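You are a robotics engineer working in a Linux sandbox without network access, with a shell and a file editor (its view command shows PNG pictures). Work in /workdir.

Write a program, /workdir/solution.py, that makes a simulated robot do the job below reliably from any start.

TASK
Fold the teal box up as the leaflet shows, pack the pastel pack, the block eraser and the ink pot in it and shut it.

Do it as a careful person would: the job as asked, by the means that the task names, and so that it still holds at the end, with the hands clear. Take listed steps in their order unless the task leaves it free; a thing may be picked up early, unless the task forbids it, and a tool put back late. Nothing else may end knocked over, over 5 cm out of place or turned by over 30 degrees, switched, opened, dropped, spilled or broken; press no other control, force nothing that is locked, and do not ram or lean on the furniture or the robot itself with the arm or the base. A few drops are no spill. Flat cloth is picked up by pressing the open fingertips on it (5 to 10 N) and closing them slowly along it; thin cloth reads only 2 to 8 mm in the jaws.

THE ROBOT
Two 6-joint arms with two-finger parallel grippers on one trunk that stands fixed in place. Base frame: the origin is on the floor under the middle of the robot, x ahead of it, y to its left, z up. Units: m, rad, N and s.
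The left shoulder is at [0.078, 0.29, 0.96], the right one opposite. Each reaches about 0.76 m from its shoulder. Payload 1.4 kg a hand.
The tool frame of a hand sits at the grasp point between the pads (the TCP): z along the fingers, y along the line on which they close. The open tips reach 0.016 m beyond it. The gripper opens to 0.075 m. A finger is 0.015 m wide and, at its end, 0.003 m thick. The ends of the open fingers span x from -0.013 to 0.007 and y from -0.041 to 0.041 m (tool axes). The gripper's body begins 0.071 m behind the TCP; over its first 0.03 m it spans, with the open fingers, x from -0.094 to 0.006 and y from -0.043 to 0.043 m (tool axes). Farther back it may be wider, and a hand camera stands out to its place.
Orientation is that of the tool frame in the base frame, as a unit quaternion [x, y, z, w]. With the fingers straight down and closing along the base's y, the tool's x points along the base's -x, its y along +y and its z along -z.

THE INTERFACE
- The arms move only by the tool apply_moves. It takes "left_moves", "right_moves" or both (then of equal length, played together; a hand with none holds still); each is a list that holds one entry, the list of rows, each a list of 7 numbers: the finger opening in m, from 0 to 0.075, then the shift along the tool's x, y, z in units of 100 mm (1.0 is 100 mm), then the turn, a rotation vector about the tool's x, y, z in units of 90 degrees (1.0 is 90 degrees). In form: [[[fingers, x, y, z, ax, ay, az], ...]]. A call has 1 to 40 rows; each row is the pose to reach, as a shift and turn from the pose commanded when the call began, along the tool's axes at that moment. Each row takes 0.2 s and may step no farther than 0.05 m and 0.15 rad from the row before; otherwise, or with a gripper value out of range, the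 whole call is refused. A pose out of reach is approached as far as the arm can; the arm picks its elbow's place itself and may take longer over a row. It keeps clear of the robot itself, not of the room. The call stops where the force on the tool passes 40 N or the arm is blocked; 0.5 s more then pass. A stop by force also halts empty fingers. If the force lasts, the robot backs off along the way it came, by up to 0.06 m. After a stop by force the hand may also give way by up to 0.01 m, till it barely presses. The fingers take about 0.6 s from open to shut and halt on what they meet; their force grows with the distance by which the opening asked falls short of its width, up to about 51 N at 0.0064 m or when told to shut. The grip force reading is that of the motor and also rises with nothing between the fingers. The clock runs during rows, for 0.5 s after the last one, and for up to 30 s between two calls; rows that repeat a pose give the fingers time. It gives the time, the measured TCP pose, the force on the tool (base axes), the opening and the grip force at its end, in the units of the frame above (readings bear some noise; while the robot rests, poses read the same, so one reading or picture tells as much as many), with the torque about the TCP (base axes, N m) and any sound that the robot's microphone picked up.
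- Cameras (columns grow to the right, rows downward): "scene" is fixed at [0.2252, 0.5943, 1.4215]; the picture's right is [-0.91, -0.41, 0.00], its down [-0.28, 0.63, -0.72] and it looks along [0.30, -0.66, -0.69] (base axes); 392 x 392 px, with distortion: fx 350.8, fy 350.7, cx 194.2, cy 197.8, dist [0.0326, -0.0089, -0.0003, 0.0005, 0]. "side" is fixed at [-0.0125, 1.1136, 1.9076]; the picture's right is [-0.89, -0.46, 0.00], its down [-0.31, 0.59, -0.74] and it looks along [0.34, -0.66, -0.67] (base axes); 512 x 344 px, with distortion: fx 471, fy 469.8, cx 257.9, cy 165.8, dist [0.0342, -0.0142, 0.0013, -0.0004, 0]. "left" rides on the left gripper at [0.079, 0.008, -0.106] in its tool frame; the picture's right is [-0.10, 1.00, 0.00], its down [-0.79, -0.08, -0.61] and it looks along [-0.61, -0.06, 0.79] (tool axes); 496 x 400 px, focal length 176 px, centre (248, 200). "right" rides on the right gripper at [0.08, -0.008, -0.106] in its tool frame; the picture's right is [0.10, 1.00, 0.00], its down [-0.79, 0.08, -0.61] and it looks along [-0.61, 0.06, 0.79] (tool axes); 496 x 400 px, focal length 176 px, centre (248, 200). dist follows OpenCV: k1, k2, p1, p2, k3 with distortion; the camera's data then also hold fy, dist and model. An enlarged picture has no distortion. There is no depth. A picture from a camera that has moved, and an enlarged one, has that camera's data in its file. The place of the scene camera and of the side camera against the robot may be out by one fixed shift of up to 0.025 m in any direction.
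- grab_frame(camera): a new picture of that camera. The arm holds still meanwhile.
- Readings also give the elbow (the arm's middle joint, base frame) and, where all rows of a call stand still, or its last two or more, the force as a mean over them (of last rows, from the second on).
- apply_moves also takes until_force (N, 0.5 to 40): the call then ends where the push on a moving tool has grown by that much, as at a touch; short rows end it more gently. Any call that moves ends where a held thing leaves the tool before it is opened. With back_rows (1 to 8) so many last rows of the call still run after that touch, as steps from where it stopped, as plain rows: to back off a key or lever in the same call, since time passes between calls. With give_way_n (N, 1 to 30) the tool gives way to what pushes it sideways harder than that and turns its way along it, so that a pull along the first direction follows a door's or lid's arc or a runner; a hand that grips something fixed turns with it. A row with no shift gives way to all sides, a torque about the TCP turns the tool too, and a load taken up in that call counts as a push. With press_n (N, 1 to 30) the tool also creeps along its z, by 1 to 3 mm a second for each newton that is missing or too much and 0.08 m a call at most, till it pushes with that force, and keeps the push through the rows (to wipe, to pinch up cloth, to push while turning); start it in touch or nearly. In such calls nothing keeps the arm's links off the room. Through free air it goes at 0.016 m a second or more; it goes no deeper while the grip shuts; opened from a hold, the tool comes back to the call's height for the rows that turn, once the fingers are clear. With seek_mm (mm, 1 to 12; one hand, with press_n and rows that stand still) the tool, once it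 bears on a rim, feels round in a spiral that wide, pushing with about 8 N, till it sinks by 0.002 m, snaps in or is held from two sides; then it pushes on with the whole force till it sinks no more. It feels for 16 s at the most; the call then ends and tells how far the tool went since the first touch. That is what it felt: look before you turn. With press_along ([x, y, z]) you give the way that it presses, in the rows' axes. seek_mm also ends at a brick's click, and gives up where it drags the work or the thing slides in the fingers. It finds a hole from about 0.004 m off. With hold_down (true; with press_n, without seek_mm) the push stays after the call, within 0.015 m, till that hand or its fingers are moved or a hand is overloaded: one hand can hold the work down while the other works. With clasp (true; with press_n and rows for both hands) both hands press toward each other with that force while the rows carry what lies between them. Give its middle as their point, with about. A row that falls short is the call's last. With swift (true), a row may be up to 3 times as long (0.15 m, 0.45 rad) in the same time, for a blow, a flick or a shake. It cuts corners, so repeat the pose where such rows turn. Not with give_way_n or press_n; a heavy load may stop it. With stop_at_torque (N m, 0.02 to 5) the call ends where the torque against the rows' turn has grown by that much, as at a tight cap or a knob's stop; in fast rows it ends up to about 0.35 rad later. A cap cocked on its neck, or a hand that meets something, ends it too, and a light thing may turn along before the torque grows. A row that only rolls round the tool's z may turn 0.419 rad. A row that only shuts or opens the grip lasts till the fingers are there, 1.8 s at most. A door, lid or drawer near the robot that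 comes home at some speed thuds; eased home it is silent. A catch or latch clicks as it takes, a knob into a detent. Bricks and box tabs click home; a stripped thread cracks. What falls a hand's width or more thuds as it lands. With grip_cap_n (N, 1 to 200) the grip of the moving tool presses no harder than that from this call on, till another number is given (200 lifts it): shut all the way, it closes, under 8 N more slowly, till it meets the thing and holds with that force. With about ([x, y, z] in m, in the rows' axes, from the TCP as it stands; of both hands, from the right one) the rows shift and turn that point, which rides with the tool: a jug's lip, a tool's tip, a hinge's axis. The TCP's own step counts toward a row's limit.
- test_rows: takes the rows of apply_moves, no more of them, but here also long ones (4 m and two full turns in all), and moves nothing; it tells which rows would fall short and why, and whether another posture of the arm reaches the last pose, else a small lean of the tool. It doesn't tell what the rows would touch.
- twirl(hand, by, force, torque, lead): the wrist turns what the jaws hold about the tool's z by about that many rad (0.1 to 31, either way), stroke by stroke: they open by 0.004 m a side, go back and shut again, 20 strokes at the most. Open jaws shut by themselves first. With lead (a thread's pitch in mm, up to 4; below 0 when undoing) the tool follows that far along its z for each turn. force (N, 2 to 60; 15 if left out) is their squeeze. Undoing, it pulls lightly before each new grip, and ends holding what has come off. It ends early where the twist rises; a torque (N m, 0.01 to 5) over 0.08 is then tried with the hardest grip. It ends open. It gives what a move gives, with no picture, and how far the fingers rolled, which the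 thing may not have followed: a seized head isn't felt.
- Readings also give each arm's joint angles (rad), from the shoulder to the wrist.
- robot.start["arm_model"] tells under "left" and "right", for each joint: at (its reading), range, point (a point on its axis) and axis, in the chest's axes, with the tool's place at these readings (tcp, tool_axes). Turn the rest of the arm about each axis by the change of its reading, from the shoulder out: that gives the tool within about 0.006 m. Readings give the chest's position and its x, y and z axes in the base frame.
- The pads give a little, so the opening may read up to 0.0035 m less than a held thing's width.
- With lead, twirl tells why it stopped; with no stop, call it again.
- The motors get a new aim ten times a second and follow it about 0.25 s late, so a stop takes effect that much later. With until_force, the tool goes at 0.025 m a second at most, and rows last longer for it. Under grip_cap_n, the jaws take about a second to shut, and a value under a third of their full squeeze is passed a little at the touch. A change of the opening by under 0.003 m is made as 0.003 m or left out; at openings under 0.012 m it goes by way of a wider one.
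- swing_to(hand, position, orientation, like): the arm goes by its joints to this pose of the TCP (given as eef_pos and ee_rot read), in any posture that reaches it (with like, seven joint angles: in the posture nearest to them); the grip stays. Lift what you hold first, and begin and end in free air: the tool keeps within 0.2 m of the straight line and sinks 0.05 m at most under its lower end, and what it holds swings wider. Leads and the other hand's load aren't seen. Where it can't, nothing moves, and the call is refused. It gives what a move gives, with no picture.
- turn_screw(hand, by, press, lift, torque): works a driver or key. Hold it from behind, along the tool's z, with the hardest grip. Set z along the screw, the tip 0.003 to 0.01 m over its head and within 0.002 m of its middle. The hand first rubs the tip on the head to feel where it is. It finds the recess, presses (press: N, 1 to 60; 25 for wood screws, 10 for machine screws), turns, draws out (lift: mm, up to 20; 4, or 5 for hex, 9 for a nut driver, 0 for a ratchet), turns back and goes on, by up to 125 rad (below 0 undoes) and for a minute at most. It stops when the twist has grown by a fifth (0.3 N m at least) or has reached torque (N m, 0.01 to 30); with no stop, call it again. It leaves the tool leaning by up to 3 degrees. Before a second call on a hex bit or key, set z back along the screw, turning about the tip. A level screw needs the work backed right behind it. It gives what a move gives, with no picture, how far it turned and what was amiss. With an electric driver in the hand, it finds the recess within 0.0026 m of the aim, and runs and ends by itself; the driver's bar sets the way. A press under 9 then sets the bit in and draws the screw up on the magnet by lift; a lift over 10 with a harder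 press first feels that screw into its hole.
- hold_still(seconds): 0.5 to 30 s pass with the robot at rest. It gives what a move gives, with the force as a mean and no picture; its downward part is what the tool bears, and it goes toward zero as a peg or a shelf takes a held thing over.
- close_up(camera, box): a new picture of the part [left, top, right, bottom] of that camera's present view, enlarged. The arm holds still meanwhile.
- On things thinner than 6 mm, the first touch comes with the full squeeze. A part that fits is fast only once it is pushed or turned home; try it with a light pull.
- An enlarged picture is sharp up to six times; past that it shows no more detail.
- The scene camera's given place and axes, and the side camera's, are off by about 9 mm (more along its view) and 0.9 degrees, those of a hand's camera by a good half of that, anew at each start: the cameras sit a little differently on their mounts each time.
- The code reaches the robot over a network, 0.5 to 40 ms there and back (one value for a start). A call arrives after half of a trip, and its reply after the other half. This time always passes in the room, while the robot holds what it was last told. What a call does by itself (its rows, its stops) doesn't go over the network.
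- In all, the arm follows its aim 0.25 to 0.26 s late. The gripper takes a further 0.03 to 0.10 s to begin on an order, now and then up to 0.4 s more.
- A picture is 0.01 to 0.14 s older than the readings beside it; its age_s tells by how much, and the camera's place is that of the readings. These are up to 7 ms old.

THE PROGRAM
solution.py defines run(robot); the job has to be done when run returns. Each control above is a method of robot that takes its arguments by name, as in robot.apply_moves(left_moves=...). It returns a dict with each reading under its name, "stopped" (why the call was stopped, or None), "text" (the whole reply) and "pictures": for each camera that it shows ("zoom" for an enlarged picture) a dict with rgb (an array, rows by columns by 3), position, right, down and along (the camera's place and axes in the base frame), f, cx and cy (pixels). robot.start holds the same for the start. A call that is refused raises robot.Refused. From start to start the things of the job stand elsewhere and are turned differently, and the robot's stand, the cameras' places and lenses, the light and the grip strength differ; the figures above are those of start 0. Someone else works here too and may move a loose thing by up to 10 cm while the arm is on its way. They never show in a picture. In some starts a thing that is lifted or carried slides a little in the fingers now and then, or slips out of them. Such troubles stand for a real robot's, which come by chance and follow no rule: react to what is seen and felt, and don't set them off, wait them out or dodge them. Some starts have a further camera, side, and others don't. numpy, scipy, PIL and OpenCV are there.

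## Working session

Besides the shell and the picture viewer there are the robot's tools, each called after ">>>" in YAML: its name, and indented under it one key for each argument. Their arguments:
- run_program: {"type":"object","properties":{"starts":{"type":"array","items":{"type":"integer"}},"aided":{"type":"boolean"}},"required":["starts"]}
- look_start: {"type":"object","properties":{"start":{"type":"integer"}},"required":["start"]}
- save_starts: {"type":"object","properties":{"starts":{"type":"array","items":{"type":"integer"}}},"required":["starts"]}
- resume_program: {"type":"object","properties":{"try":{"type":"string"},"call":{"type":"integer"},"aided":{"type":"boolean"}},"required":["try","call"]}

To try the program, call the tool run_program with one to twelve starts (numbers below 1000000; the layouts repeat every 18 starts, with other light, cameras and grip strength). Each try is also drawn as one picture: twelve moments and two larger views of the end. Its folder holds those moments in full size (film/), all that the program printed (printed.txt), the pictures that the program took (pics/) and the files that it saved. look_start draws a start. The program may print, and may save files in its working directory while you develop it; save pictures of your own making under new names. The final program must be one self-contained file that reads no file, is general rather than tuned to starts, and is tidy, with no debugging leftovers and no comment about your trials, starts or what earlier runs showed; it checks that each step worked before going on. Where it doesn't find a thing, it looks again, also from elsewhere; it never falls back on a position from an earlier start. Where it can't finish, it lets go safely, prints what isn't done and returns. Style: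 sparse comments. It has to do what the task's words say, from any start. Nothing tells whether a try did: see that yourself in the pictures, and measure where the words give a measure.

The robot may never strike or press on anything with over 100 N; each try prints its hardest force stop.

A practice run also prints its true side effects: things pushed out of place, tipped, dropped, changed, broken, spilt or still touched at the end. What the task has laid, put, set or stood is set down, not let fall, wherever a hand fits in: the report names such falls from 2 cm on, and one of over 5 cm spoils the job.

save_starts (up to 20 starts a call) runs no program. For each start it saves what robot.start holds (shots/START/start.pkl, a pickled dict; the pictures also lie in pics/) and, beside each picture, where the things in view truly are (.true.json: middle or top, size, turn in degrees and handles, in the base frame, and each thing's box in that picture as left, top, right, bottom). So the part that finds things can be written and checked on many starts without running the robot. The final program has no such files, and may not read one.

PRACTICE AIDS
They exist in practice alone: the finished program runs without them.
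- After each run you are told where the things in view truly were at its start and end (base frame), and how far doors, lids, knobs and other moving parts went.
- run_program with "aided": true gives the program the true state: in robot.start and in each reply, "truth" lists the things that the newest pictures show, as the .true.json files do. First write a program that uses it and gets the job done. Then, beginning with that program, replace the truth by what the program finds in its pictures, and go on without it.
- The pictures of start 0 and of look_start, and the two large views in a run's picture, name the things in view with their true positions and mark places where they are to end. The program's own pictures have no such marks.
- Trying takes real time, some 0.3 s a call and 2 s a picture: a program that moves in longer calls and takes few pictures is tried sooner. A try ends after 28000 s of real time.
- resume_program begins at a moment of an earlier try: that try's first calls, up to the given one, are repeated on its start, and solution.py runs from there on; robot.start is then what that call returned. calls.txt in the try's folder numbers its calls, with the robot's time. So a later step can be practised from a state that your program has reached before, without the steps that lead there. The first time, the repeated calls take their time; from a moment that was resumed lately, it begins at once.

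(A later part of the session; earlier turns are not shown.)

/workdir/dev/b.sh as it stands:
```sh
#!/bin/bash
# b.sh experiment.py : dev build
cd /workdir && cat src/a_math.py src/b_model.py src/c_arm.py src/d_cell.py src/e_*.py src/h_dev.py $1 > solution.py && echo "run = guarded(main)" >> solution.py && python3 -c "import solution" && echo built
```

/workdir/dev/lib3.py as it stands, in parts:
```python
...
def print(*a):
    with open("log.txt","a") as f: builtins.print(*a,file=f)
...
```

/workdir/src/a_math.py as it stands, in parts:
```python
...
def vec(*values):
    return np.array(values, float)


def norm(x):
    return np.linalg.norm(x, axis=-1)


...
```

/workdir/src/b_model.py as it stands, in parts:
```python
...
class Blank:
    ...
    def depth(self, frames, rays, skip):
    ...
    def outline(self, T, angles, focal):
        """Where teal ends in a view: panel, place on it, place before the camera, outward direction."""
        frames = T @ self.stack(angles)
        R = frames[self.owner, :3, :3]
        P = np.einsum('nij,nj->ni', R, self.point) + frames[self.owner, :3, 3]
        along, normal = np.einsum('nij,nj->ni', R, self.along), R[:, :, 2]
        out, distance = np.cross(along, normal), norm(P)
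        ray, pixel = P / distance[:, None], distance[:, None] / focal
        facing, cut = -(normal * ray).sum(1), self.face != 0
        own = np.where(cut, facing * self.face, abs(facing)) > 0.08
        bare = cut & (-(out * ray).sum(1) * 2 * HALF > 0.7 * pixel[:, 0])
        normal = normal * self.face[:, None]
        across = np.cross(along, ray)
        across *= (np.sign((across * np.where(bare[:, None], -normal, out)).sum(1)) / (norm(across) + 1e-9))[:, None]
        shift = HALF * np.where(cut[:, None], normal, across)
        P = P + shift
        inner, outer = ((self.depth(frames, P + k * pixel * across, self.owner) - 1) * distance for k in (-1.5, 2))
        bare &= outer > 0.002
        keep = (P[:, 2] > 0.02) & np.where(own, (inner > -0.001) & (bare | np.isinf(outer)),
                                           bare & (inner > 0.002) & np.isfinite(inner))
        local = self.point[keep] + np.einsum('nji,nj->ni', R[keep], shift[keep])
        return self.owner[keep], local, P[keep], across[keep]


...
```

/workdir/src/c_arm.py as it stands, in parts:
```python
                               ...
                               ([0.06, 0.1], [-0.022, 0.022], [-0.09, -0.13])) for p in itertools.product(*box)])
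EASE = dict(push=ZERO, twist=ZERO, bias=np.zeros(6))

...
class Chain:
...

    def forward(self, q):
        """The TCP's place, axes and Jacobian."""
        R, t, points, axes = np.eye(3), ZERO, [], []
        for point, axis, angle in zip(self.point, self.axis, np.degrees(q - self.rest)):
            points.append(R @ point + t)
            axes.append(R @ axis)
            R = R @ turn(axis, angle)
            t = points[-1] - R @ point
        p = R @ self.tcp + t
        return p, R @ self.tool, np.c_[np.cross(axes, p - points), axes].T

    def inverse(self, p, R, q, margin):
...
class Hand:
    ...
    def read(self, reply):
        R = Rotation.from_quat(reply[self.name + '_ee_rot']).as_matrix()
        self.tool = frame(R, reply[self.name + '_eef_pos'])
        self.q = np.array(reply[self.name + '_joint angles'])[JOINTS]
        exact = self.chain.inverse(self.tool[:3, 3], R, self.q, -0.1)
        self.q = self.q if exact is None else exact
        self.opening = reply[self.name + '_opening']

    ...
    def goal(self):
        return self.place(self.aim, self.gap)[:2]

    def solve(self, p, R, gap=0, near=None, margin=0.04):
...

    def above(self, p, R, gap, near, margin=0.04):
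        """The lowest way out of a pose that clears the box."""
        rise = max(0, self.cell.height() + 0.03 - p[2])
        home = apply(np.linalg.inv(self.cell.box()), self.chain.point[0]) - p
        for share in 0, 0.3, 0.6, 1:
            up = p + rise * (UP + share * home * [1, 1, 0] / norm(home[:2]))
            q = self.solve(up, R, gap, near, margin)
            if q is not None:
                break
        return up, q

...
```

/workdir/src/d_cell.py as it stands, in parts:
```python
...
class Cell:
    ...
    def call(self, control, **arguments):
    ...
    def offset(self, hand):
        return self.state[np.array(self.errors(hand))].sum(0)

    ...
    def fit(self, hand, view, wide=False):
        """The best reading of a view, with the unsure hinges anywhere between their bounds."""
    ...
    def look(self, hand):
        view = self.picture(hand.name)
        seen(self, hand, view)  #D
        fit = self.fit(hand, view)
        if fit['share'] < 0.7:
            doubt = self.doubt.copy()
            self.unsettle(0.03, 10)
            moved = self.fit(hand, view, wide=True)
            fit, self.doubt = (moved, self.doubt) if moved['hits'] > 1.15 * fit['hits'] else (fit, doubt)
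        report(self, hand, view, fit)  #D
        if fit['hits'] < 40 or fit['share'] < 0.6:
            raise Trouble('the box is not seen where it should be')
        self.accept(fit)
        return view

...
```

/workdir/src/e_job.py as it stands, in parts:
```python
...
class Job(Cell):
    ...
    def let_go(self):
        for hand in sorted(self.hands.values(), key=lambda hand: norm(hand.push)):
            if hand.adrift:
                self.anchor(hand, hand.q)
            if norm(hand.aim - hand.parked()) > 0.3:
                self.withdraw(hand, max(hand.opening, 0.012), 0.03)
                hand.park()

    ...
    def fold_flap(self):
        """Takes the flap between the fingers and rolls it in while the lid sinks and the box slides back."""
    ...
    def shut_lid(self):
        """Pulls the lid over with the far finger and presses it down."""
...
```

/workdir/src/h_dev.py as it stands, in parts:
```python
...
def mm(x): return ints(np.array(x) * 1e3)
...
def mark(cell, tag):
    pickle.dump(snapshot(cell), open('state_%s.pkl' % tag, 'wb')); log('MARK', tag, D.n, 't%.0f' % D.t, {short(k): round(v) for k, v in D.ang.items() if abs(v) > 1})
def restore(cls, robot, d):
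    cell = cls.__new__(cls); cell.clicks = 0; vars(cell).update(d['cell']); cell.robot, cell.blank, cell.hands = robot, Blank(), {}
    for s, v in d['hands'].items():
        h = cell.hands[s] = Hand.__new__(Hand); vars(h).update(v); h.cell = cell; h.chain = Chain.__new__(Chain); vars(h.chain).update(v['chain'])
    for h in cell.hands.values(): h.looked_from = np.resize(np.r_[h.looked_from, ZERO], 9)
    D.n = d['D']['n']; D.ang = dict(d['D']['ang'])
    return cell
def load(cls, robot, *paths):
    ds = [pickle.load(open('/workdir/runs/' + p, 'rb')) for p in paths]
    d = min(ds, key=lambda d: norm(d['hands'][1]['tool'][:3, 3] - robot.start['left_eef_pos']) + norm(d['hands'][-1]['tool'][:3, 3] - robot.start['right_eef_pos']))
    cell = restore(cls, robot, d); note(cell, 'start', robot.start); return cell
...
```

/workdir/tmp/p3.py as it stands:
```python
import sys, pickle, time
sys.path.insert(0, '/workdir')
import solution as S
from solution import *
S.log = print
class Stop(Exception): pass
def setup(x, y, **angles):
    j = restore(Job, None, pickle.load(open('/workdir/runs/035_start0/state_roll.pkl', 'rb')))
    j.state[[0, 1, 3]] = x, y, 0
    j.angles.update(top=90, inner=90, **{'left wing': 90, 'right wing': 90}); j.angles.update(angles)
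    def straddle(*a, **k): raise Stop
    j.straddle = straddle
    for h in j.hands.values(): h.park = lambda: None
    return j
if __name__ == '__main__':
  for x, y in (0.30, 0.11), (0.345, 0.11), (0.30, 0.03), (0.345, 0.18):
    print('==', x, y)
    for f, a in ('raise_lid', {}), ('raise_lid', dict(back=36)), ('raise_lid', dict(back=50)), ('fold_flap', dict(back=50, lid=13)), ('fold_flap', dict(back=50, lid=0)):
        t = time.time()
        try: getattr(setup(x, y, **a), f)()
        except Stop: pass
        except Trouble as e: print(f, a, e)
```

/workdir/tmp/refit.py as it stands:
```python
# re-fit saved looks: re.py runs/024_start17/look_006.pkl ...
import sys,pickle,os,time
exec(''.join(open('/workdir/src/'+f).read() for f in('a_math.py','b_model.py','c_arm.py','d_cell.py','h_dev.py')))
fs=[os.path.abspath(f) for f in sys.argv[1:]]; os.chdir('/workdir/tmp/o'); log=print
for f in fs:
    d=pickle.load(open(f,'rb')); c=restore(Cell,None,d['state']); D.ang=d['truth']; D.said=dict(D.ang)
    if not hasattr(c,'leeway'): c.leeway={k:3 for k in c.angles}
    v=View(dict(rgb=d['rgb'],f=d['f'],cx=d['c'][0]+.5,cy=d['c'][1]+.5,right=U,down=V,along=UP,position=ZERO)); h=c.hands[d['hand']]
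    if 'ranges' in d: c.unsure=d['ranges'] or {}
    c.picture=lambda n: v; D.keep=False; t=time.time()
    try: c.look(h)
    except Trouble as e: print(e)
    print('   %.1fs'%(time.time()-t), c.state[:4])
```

View /workdir/tmp/a.png

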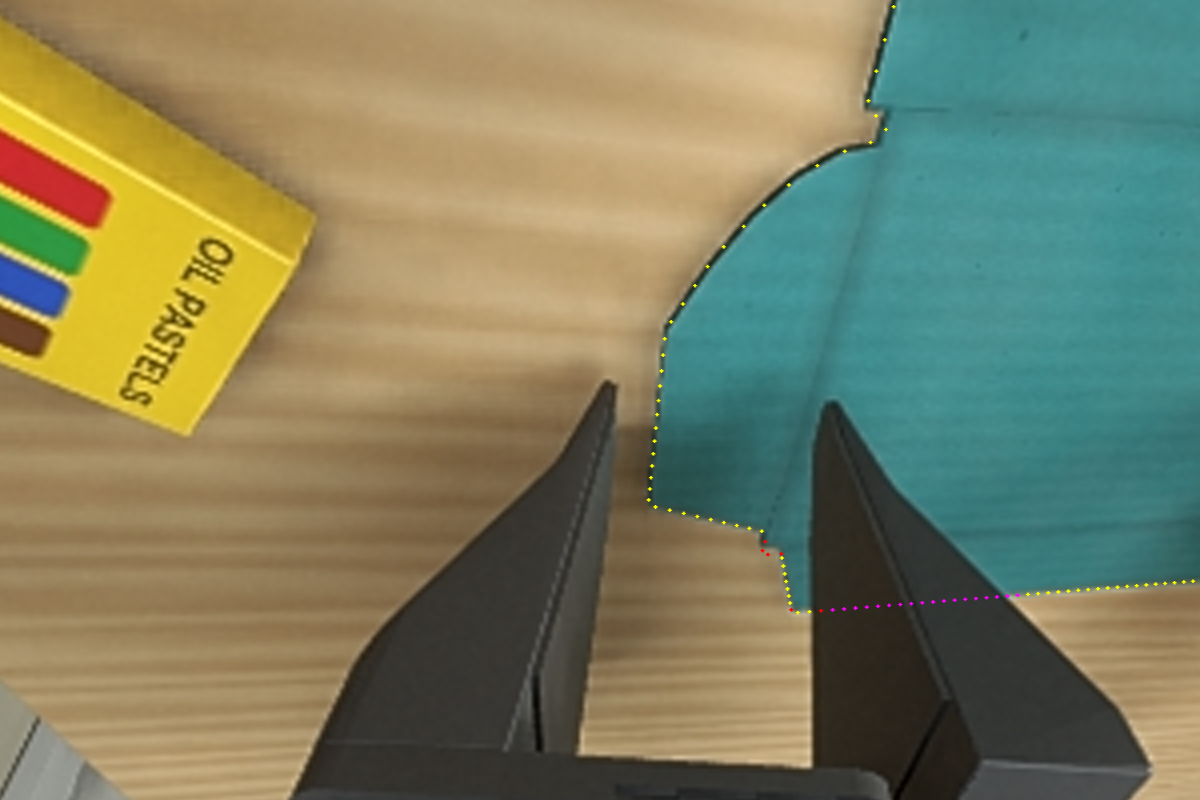

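```bash
cd /workdir; python3 tmp/refit.py runs/041_start0/look_{191,198,218,248,270,277}.pkl runs/038_start0/look_298.pkl | grep look; python3 - <<'E'
p='/workdir/src/b_model.py'; s=open(p).read()
s=s.replace("""        keep = (P[:, 2] > 0.02) & np.where(own, (inner > -0.001) & (bare | np.isinf(outer)),
                                           bare & (inner > 0.002) & np.isfinite(inner))
""","""        keep = np.where(own, (inner > -0.001) & (bare | np.isinf(outer)), bare & (inner > 0.002) & np.isfinite(inner))
        keep &= (P[:, 2] > 0.02) & np.isfinite(self.depth(frames, P - 3 * pixel * across, -1))
""")
open(p,'w').write(s)
p='/workdir/src/d_cell.py'; s=open(p).read()
s=s.replace("if fit['hits'] < 40 or fit['share'] < 0.6:","if fit['hits'] < 40 or fit['share'] < 0.52:")
open(p,'w').write(s)
E
echo; python3 tmp/refit.py runs/041_start0/look_{191,198,218,248,270,277}.pkl runs/038_start0/look_298.pkl | grep look
```

```text
191 look l 178 0.68 top 89(80) inner 89(99) | 
198 look l 178 0.68 top 89(80) inner 89(99) | 
218 look l 143 0.89 top 89(80) inner 89(99) | 
248 look r 129 0.93 top 89(80) inner 89(99) | 
270 look l 141 0.83 top 89(80) inner 89(99) | 
277 look l 116 0.53 top 89(80) inner 89(99) LW 87(91) | 
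298 look l 87 0.45 RBE 84(86) top 89(80) inner 89(99) LW 105(90) | 

191 look l 178 0.69 top 89(80) inner 89(99) | 
198 look l 178 0.70 top 89(80) inner 89(99) | 
218 look l 143 0.89 top 89(80) inner 89(99) | 
248 look r 129 0.93 top 89(80) inner 89(99) | 
270 look l 141 0.88 top 89(80) inner 89(99) | 
277 look l 116 0.53 top 89(80) inner 89(99) LW 87(91) | 
298 look l 87 0.46 RBE 84(86) top 89(80) inner 89(99) LW 105(90) | 
```

View /workdir/tmp/o/fit_198.jpg

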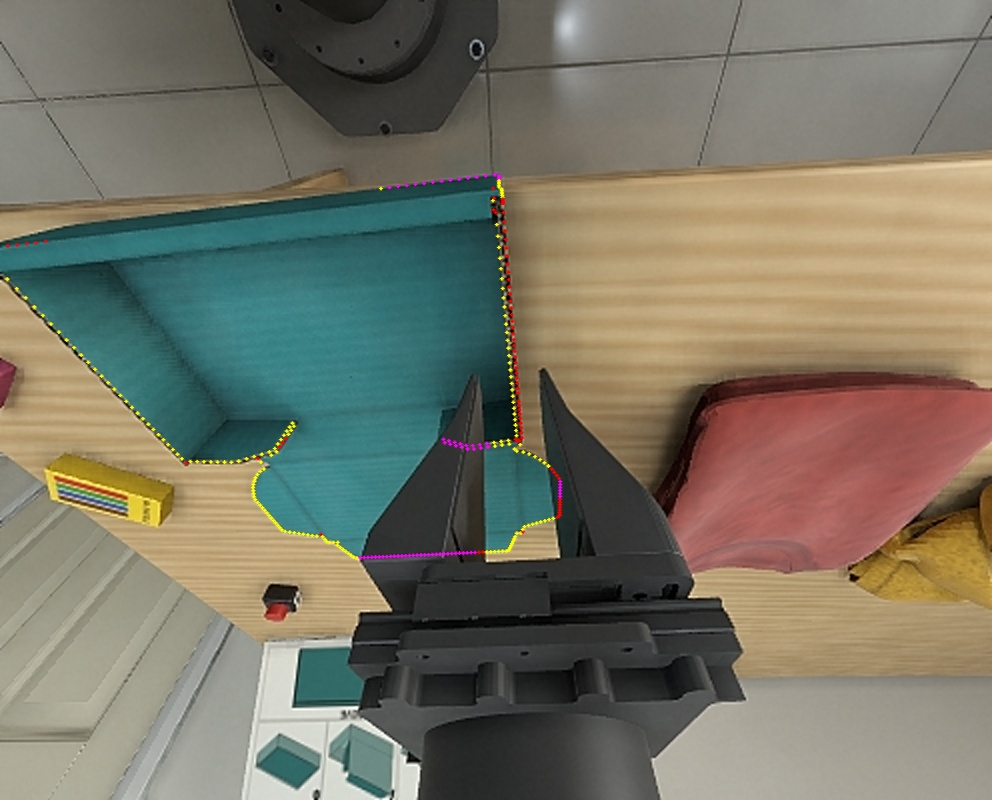

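```bash
cd /workdir; python3 - <<'E'
p='/workdir/src/b_model.py'; s=open(p).read()
s=s.replace("""        keep &= (P[:, 2] > 0.02) & np.isfinite(self.depth(frames, P - 3 * pixel * across, -1))
""","""        keep &= P[:, 2] > 0.02
        for F in frames:
            if abs(F[:3, 2] @ F[:3, 3]) < 0.012:
                keep &= bare & np.isfinite(self.depth(frames, P - 4 * pixel * across, -1)) | (
                    abs((P - F[:3, 3]) @ F[:3, 2]) > 0.004)
""")
open(p,'w').write(s)
E
python3 tmp/refit.py runs/041_start0/look_{191,198,218,248,270,277}.pkl runs/038_start0/look_298.pkl | grep look
```

```text
191 look l 160 0.81 top 89(80) inner 89(99) | 
198 look l 164 0.85 top 89(80) inner 89(99) | 
218 look l 127 0.92 top 89(80) inner 89(99) | 
248 look r 97 0.93 LBE 87(84) top 89(80) inner 89(99) | 
270 look l 128 0.88 top 89(80) inner 89(99) | 
277 look l 114 0.75 top 89(80) inner 89(99) | 
298 look l 79 0.49 top 89(80) inner 89(99) LW 105(90) | 
```

```bash
cd /workdir; python3 - <<'E'
p='/workdir/src/h_dev.py'; s=open(p).read()
s=s.replace("""    d = min(ds, key""","""    ds = [d.get('state', d) for d in ds]
    d = min(ds, key""")
open(p,'w').write(s)
E
cat > dev/x6.py <<'E'
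def main(robot):
    j = load(Job, robot, '041_start0/look_277.pkl')
    j.look(j.hands[1])
    mark(j, 'lid')
    j.fold_flap()
    mark(j, 'flap')
    j.shut_lid()
    j.let_go()
    j.call('hold_still', seconds=10)
    mark(j, 'shut')
E
dev/b.sh dev/x6.py; tail -3 runs/041_start0/calls.txt | cut -c1-150
```

```text
built
275 563.1 s apply_moves
276 564.9 s apply_moves
277 564.9 s grab_frame
```

>>> resume_program:
  try: "041_start0"
  call: 277
  aided: true

```text
start 0: the program ran to its end; ended at 640 s after 40 calls; force stops 1, the hardest at 40 N; side effects: kit box is still touched; picture: runs/042_start0/film.png
truly, at the start (base frame, m): teal box middle [0.411, 0.104, 0.741], turned -85.0 degrees; pastel pack middle [0.433, -0.11, 0.748], turned -36.0 degrees; teal box inside top [0.413, 0.104, 0.743], turned -85.0 degrees; block eraser middle [0.319, -0.12, 0.748], turned 38.0 degrees; ink pot middle [0.638, -0.056, 0.755], turned 167.0 degrees; teal box wall top middle [0.301, 0.094, 0.741], turned to -0.0 degrees (shut 90.0, open 0.0); teal box front wall middle [0.326, 0.096, 0.741], turned to -0.0 degrees (shut 90.0, open 0.0); teal box inner wall middle [0.276, 0.092, 0.741], turned to 0.0 degrees (shut 90.0, open 0.0); teal box left front ear middle [0.313, 0.219, 0.741], turned to -0.0 degrees (shut 90.0, open 0.0); teal box right front ear middle [0.334, -0.026, 0.741], turned to -0.0 degrees (shut 90.0, open 0.0); teal box left side middle [0.4, 0.227, 0.741], turned to 0.0 degrees (shut 90.0, open 0.0); teal box right side middle [0.422, -0.019, 0.741], turned to 0.0 degrees (shut 90.0, open 0.0); teal box back wall middle [0.496, 0.111, 0.741], turned to -0.0 degrees (shut 90.0, open 0.0); teal box left back ear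 middle [0.485, 0.234, 0.741], turned to 0.0 degrees (shut 90.0, open 0.0); teal box right back ear middle [0.506, -0.011, 0.741], turned to 0.0 degrees (shut 90.0, open 0.0); teal box lid middle [0.577, 0.118, 0.741], turned to -0.0 degrees (shut 90.0, open 0.0)
truly, at the end (base frame, m): teal box middle [0.313, 0.126, 0.741], turned -83.0 degrees; pastel pack middle [0.433, -0.11, 0.748], turned -36.0 degrees; teal box inside top [0.315, 0.126, 0.743], turned -83.0 degrees; block eraser middle [0.319, -0.12, 0.748], turned 38.0 degrees; ink pot middle [0.638, -0.056, 0.755], turned 167.0 degrees; teal box right side middle [0.325, 0.025, 0.763], turned to 89.2 degrees (shut 90.0, open 0.0); teal box inner wall middle [0.256, 0.119, 0.765], turned to 98.9 degrees (shut 90.0, open 0.0); teal box front wall middle [0.249, 0.118, 0.763], turned to 89.4 degrees (shut 90.0, open 0.0); teal box wall top middle [0.252, 0.118, 0.785], turned to 80.0 degrees (shut 90.0, open 0.0); teal box right back ear middle [0.384, 0.057, 0.763], turned to 86.5 degrees (shut 90.0, open 0.0); teal box left lid wing middle [0.435, 0.238, 0.821], turned to 90.7 degrees (shut 90.0, open 0.0); teal box back wall middle [0.393, 0.136, 0.755], turned to 39.5 degrees (shut 90.0, open 0.0); teal box lid flap middle [0.491, 0.148, 0.86], turned to 80.0 degrees (shut 90.0, open 0.0); teal box lid middle [0.454, 0.143, 0.807], turned to 0.4 degrees (shut 90.0, open 0.0); teal box left back ear middle [0.365, 0.21, 0.763], turned to 87.2 degrees (shut 90.0, open 0.0); teal box left side middle [0.3, 0.227, 0.763], turned to 89.0 degrees (shut 90.0, open 0.0)
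truly, parts that move: teal box wall top turns from 90 (shut) to 0 (open) degrees: -0 at the start, -0 to 80 on the way, 80 at the end; teal box front wall turns from 90 (shut) to 0 (open) degrees: -0 at the start, -0 to 89.4 on the way, 89.4 at the end; teal box inner wall turns from 90 (shut) to 0 (open) degrees: 0 at the start, 0 to 98.9 on the way, 98.9 at the end; teal box left front ear turns from 90 (shut) to 0 (open) degrees: -0 at the start, -0 to -0 on the way, -0 at the end; teal box right front ear turns from 90 (shut) to 0 (open) degrees: -0 at the start, -0 to -0 on the way, -0 at the end; teal box left side turns from 90 (shut) to 0 (open) degrees: 0 at the start, 0 to 89.1 on the way, 89 at the end; teal box right side turns from 90 (shut) to 0 (open) degrees: 0 at the start, 0 to 89.3 on the way, 89.2 at the end; teal box back wall turns from 90 (shut) to 0 (open) degrees: -0 at the start, -0.1 to 79.9 on the way, 39.5 at the end
```

```bash
cd /workdir; grep -v settle runs/042_start0/log.txt | sed 's/ top 89(80) inner 89(99)//' | cut -c1-170 | head -85
```

```text
278 look l 122 0.83 | box 0.289 0.122 6 t0 top 80 front 89 inner 99 LFE 90 RFE 90 LS 89 RS 89 back 40 LBE 87 RBE 86 LW 91 RW 103
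MARK lid 278 t565 {'top': 80, 'front': 89, 'inner': 99, 'LFE': 90, 'RFE': 90, 'LS': 89, 'RS': 89, 'back': 40, 'LBE': 87, 'RBE': 86, 'LW': 91, 'RW': 103}
plan flap -25 40 147 0.03
281 look l 240 0.89 LBE 85(87) | 
283 straddled l@196,14,110 e2,-1,1 f0,0,-1 g66 | 
   >> 284 stopped in row 8 (left hand): the held thing left the tool; the commanded pose is now the measured one
285 forked l@193,14,102 e-2,-1,-7 f0,1,0 g4 | box 0.288 0.122 6 t2 back 36 lid 3 flap 37
286 rolled l@193,18,84 e-15,3,-9 f2,0,-1 g4 | box 0.276 0.126 6 t9 flap 63
287 rolled l@212,20,41 e-17,4,-22 f1,0,0 g4 | box 0.289 0.135 4 t26 flap 113
   >> 288 stopped in row 1 (left hand): the held thing left the tool; the commanded pose is now the measured one
289 rolled l@230,17,22 e-9,2,-18 f1,0,0 g6 | box 0.307 0.136 3 t23 back 24 lid 5 flap 139
   >> 291 stopped in row 5 (left hand): the held thing left the tool; the commanded pose is now the measured one
294 look l 239 0.72 | box 0.313 0.126 7 t0 back 35 lid -0 flap 79
MARK flap 294 t604 {'top': 80, 'front': 89, 'inner': 99, 'LFE': 90, 'RFE': 90, 'LS': 89, 'RS': 89, 'back': 35, 'LBE': 87, 'RBE': 86, 'LW': 91, 'RW': 103, 'flap': 79}
299 look r 160 0.76 | 
300 hold r@-37,-59,1 e-3,-1,-2 f1,0,-20 g0 | 
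304 look l 326 0.82 | 
   >> 306 the right forearm leant on something, up to 13 N
   >> 307 the right forearm leant on something, up to 19 N
   >> 308 the right forearm leant on something, up to 20 N
   >> 309 the right forearm leant on something, up to 23 N
309 upright l@107,70,166 e43,30,14 f-16,-10,1 g68 | back 40
   >> 310 the right forearm leant on something, up to 31 N
   >> 310 hardest press of base, trunk or arm so far: 31 N
   >> 311 the right forearm leant on something, up to 33 N
   >> 311 hardest press of base, trunk or arm so far: 33 N
   >> 312 the right forearm leant on something, up to 35 N
   >> 312 hardest press of base, trunk or arm so far: 35 N
   >> 313 the right forearm leant on something, up to 35 N
   >> 313 hardest press of base, trunk or arm so far: 35 N
313 broken l@95,83,172 e73,43,29 f-22,-16,-5 g66 | 
   >> 314 the right forearm leant on something, up to 37 N
   >> 314 hardest press of base, trunk or arm so far: 37 N
   >> 315 the right forearm leant on something, up to 38 N
   >> 315 hardest press of base, trunk or arm so far: 38 N
   >> 316 the right forearm leant on something, up to 38 N
   >> 316 hardest press of base, trunk or arm so far: 38 N
   >> 317 the right forearm leant on something, up to 39 N
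   >> 317 hardest press of base, trunk or arm so far: 39 N
   >> 317 stopped in row 1 (left hand): the force on the tool passed its limit at 40 N (the readings are from after the stop) (hand on the other arm); the commanded pose 
TROUBLE a move was cut short 317 
```

View /workdir/runs/042_start0/film.png

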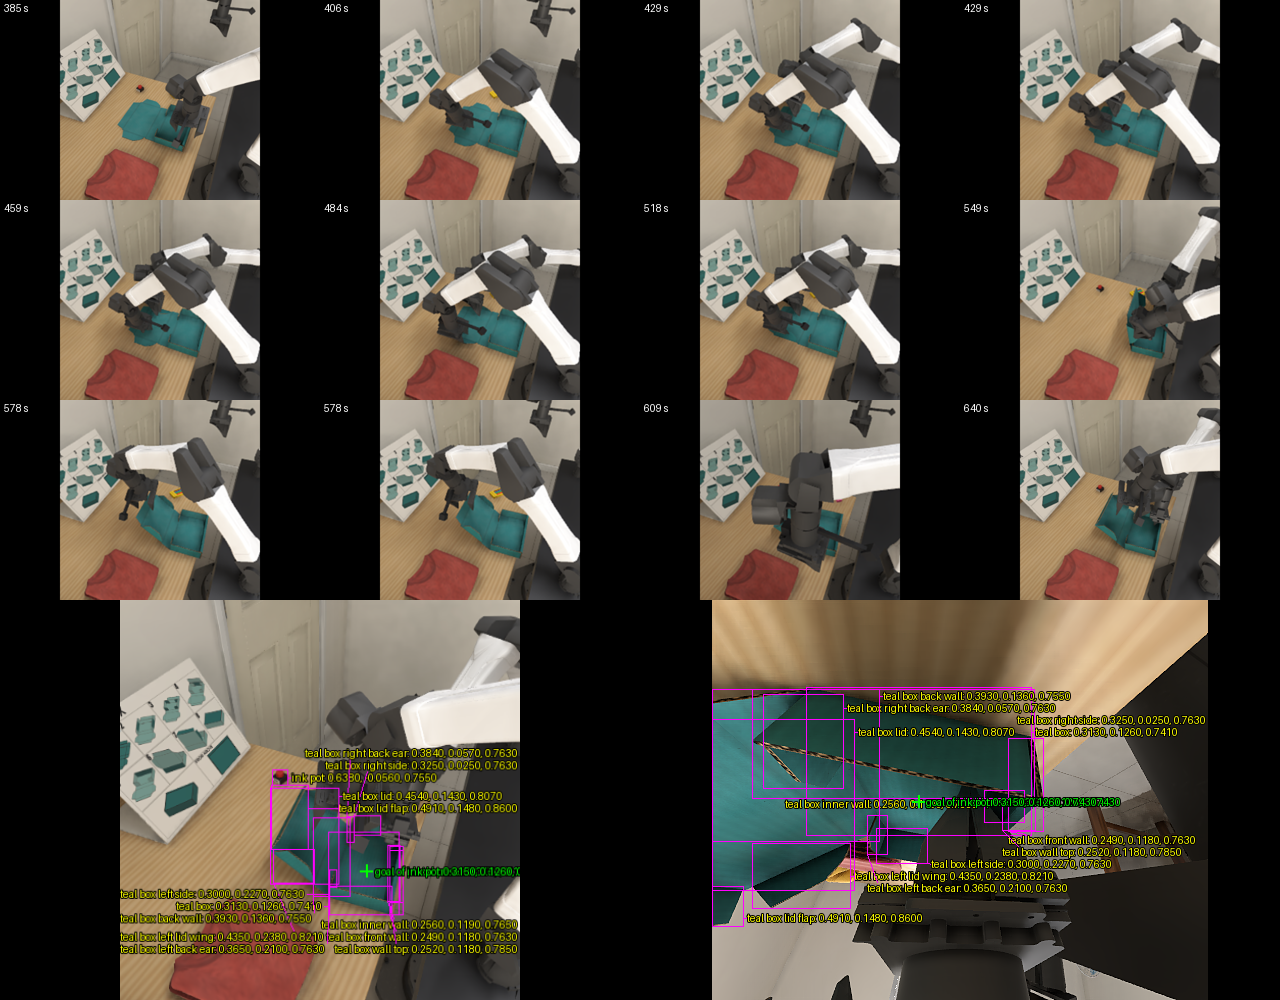

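```bash
cd /workdir
ls runs/042_start0/film; sed -n '300,310p' runs/042_start0/calls.txt
```

```text
00_385s.png
01_406s.png
02_429s.png
03_429s.png
04_459s.png
05_484s.png
06_518s.png
07_549s.png
08_578s.png
09_578s.png
10_609s.png
11_640s.png
300 618.4 s apply_moves
301 621.9 s apply_moves
302 622.6 s apply_moves
303 623.4 s apply_moves
304 623.4 s grab_frame
305 625.6 s apply_moves
306 630.5 s apply_moves
307 631.3 s apply_moves
308 632.0 s apply_moves
309 632.7 s apply_moves
310 634.4 s apply_moves
```

```bash
cd /workdir; python3 - <<'E'
p='/workdir/src/c_arm.py'; s=open(p).read()
s=s.replace('''    def forward(self, q):
        """The TCP's place, axes and Jacobian."""
        R, t''','''    def joints(self, q):
        """The TCP's place and axes, and each joint's."""
        R, t''')
s=s.replace('''        p = R @ self.tcp + t
        return p, R @ self.tool, np.c_[np.cross(axes, p - points), axes].T
''','''        return R @ self.tcp + t, R @ self.tool, np.array(points), np.array(axes)

    def forward(self, q):
        """The TCP's place, axes and Jacobian."""
        p, R, points, axes = self.joints(q)
        return p, R, np.c_[np.cross(axes, p - points), axes].T

    def balls(self, q):
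        """Centres and radii of balls that cover the forearm and the hand."""
        p, R, points, _ = self.joints(q)
        arm = np.r_[np.linspace(points[2], points[3], 6), points[4:]]
        return np.r_[arm, p + BALLS[:, :3] @ R.T], np.r_[np.full(len(arm), 0.042), BALLS[:, 3]]
''')
s=s.replace('''EASE = dict(''','''BALLS = np.array([(x, y, -90, 30) for x in (-70, -20) for y in (-28, 28)] + [
    (-45, 0, -185, 42), (-45, 0, -50, 25), (-15, 0, -45, 22), (-10, 0, -10, 16), (35, 0, -120, 18), (80, 0, -108, 26)]) / 1e3
EASE = dict(''')
s=s.replace('''    def above(self''','''    def apart(self, q):
        """The room left between this arm, at these joint angles, and the other."""
        other = self.cell.hands[-self.side]
        (a, r), (b, s) = (hand.chain.balls(at + self.cell.offset(hand)) for hand, at in ((self, q), (other, other.aim)))
        return (norm(a[:, None] - b) - r[:, None] - s).min()

    def above(self''')
open(p,'w').write(s)
E
dev/b.sh dev/x6.py; cat > tmp/p9.py <<'E'
from p3 import *
import glob
def ld(f):
    d = pickle.load(open('/workdir/runs/' + f, 'rb')); return restore(Job, None, d.get('state', d))
j = ld('042_start0/look_304.pkl'); l, r = j.hands[1], j.hands[-1]
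R = l.goal[1]; print(R)
for p in (160,40,110),(130,40,130),(110,45,145),(107,70,166),(95,83,172),(64,40,152):
    print(p, '%.0f' % (l.apart(l.solve(vec(*p)/1e3, R, 0.07)) * 1e3))
for f in sorted(glob.glob('/workdir/runs/04[01]_start0/look_*.pkl') + glob.glob('/workdir/runs/037_start0/look_*.pkl')):
    j = ld(f[14:]); l = j.hands[1]; d = l.apart(l.aim)
    if d < 0.05: print(f[14:], '%.0f' % (d * 1e3), mm(l.at), mm(j.hands[-1].at))
E
cd tmp; python3 p9.py
```

```text
built
[[ 0.     1.     0.   ]
 [ 0.985 -0.    -0.174]
 [-0.174  0.    -0.985]]
(160, 40, 110) 47
(130, 40, 130) 29
(110, 45, 145) 26
(107, 70, 166) 53
(95, 83, 172) 61
(64, 40, 152) 12
037_start0/look_160.pkl 45 -152,58,73 13,-98,19
```

View /workdir/runs/042_start0/film/11_640s.png

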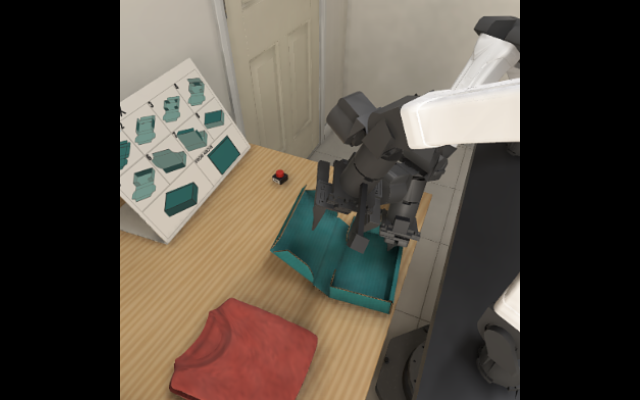

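```bash
cd /workdir && ls && wc -l src/*.py && cat dev/b.sh dev/show.sh dev/x6.py
```

```text
dev
pics
runs
shots
solution.py
src
start0
tmp
   62 src/a_math.py
  190 src/b_model.py
  266 src/c_arm.py
  230 src/d_cell.py
  522 src/e_job.py
   65 src/h_dev.py
 1335 total
#!/bin/bash
# b.sh experiment.py : dev build
cd /workdir && cat src/a_math.py src/b_model.py src/c_arm.py src/d_cell.py src/e_*.py src/h_dev.py $1 > solution.py && echo "run = guarded(main)" >> solution.py && python3 -c "import solution" && echo built
#!/bin/bash
for d in /workdir/runs/$1_start*; do echo "== $d"; cat $d/log.txt; done
def main(robot):
    j = load(Job, robot, '041_start0/look_277.pkl')
    j.look(j.hands[1])
    mark(j, 'lid')
    j.fold_flap()
    mark(j, 'flap')
    j.shut_lid()
    j.let_go()
    j.call('hold_still', seconds=10)
    mark(j, 'shut')
```

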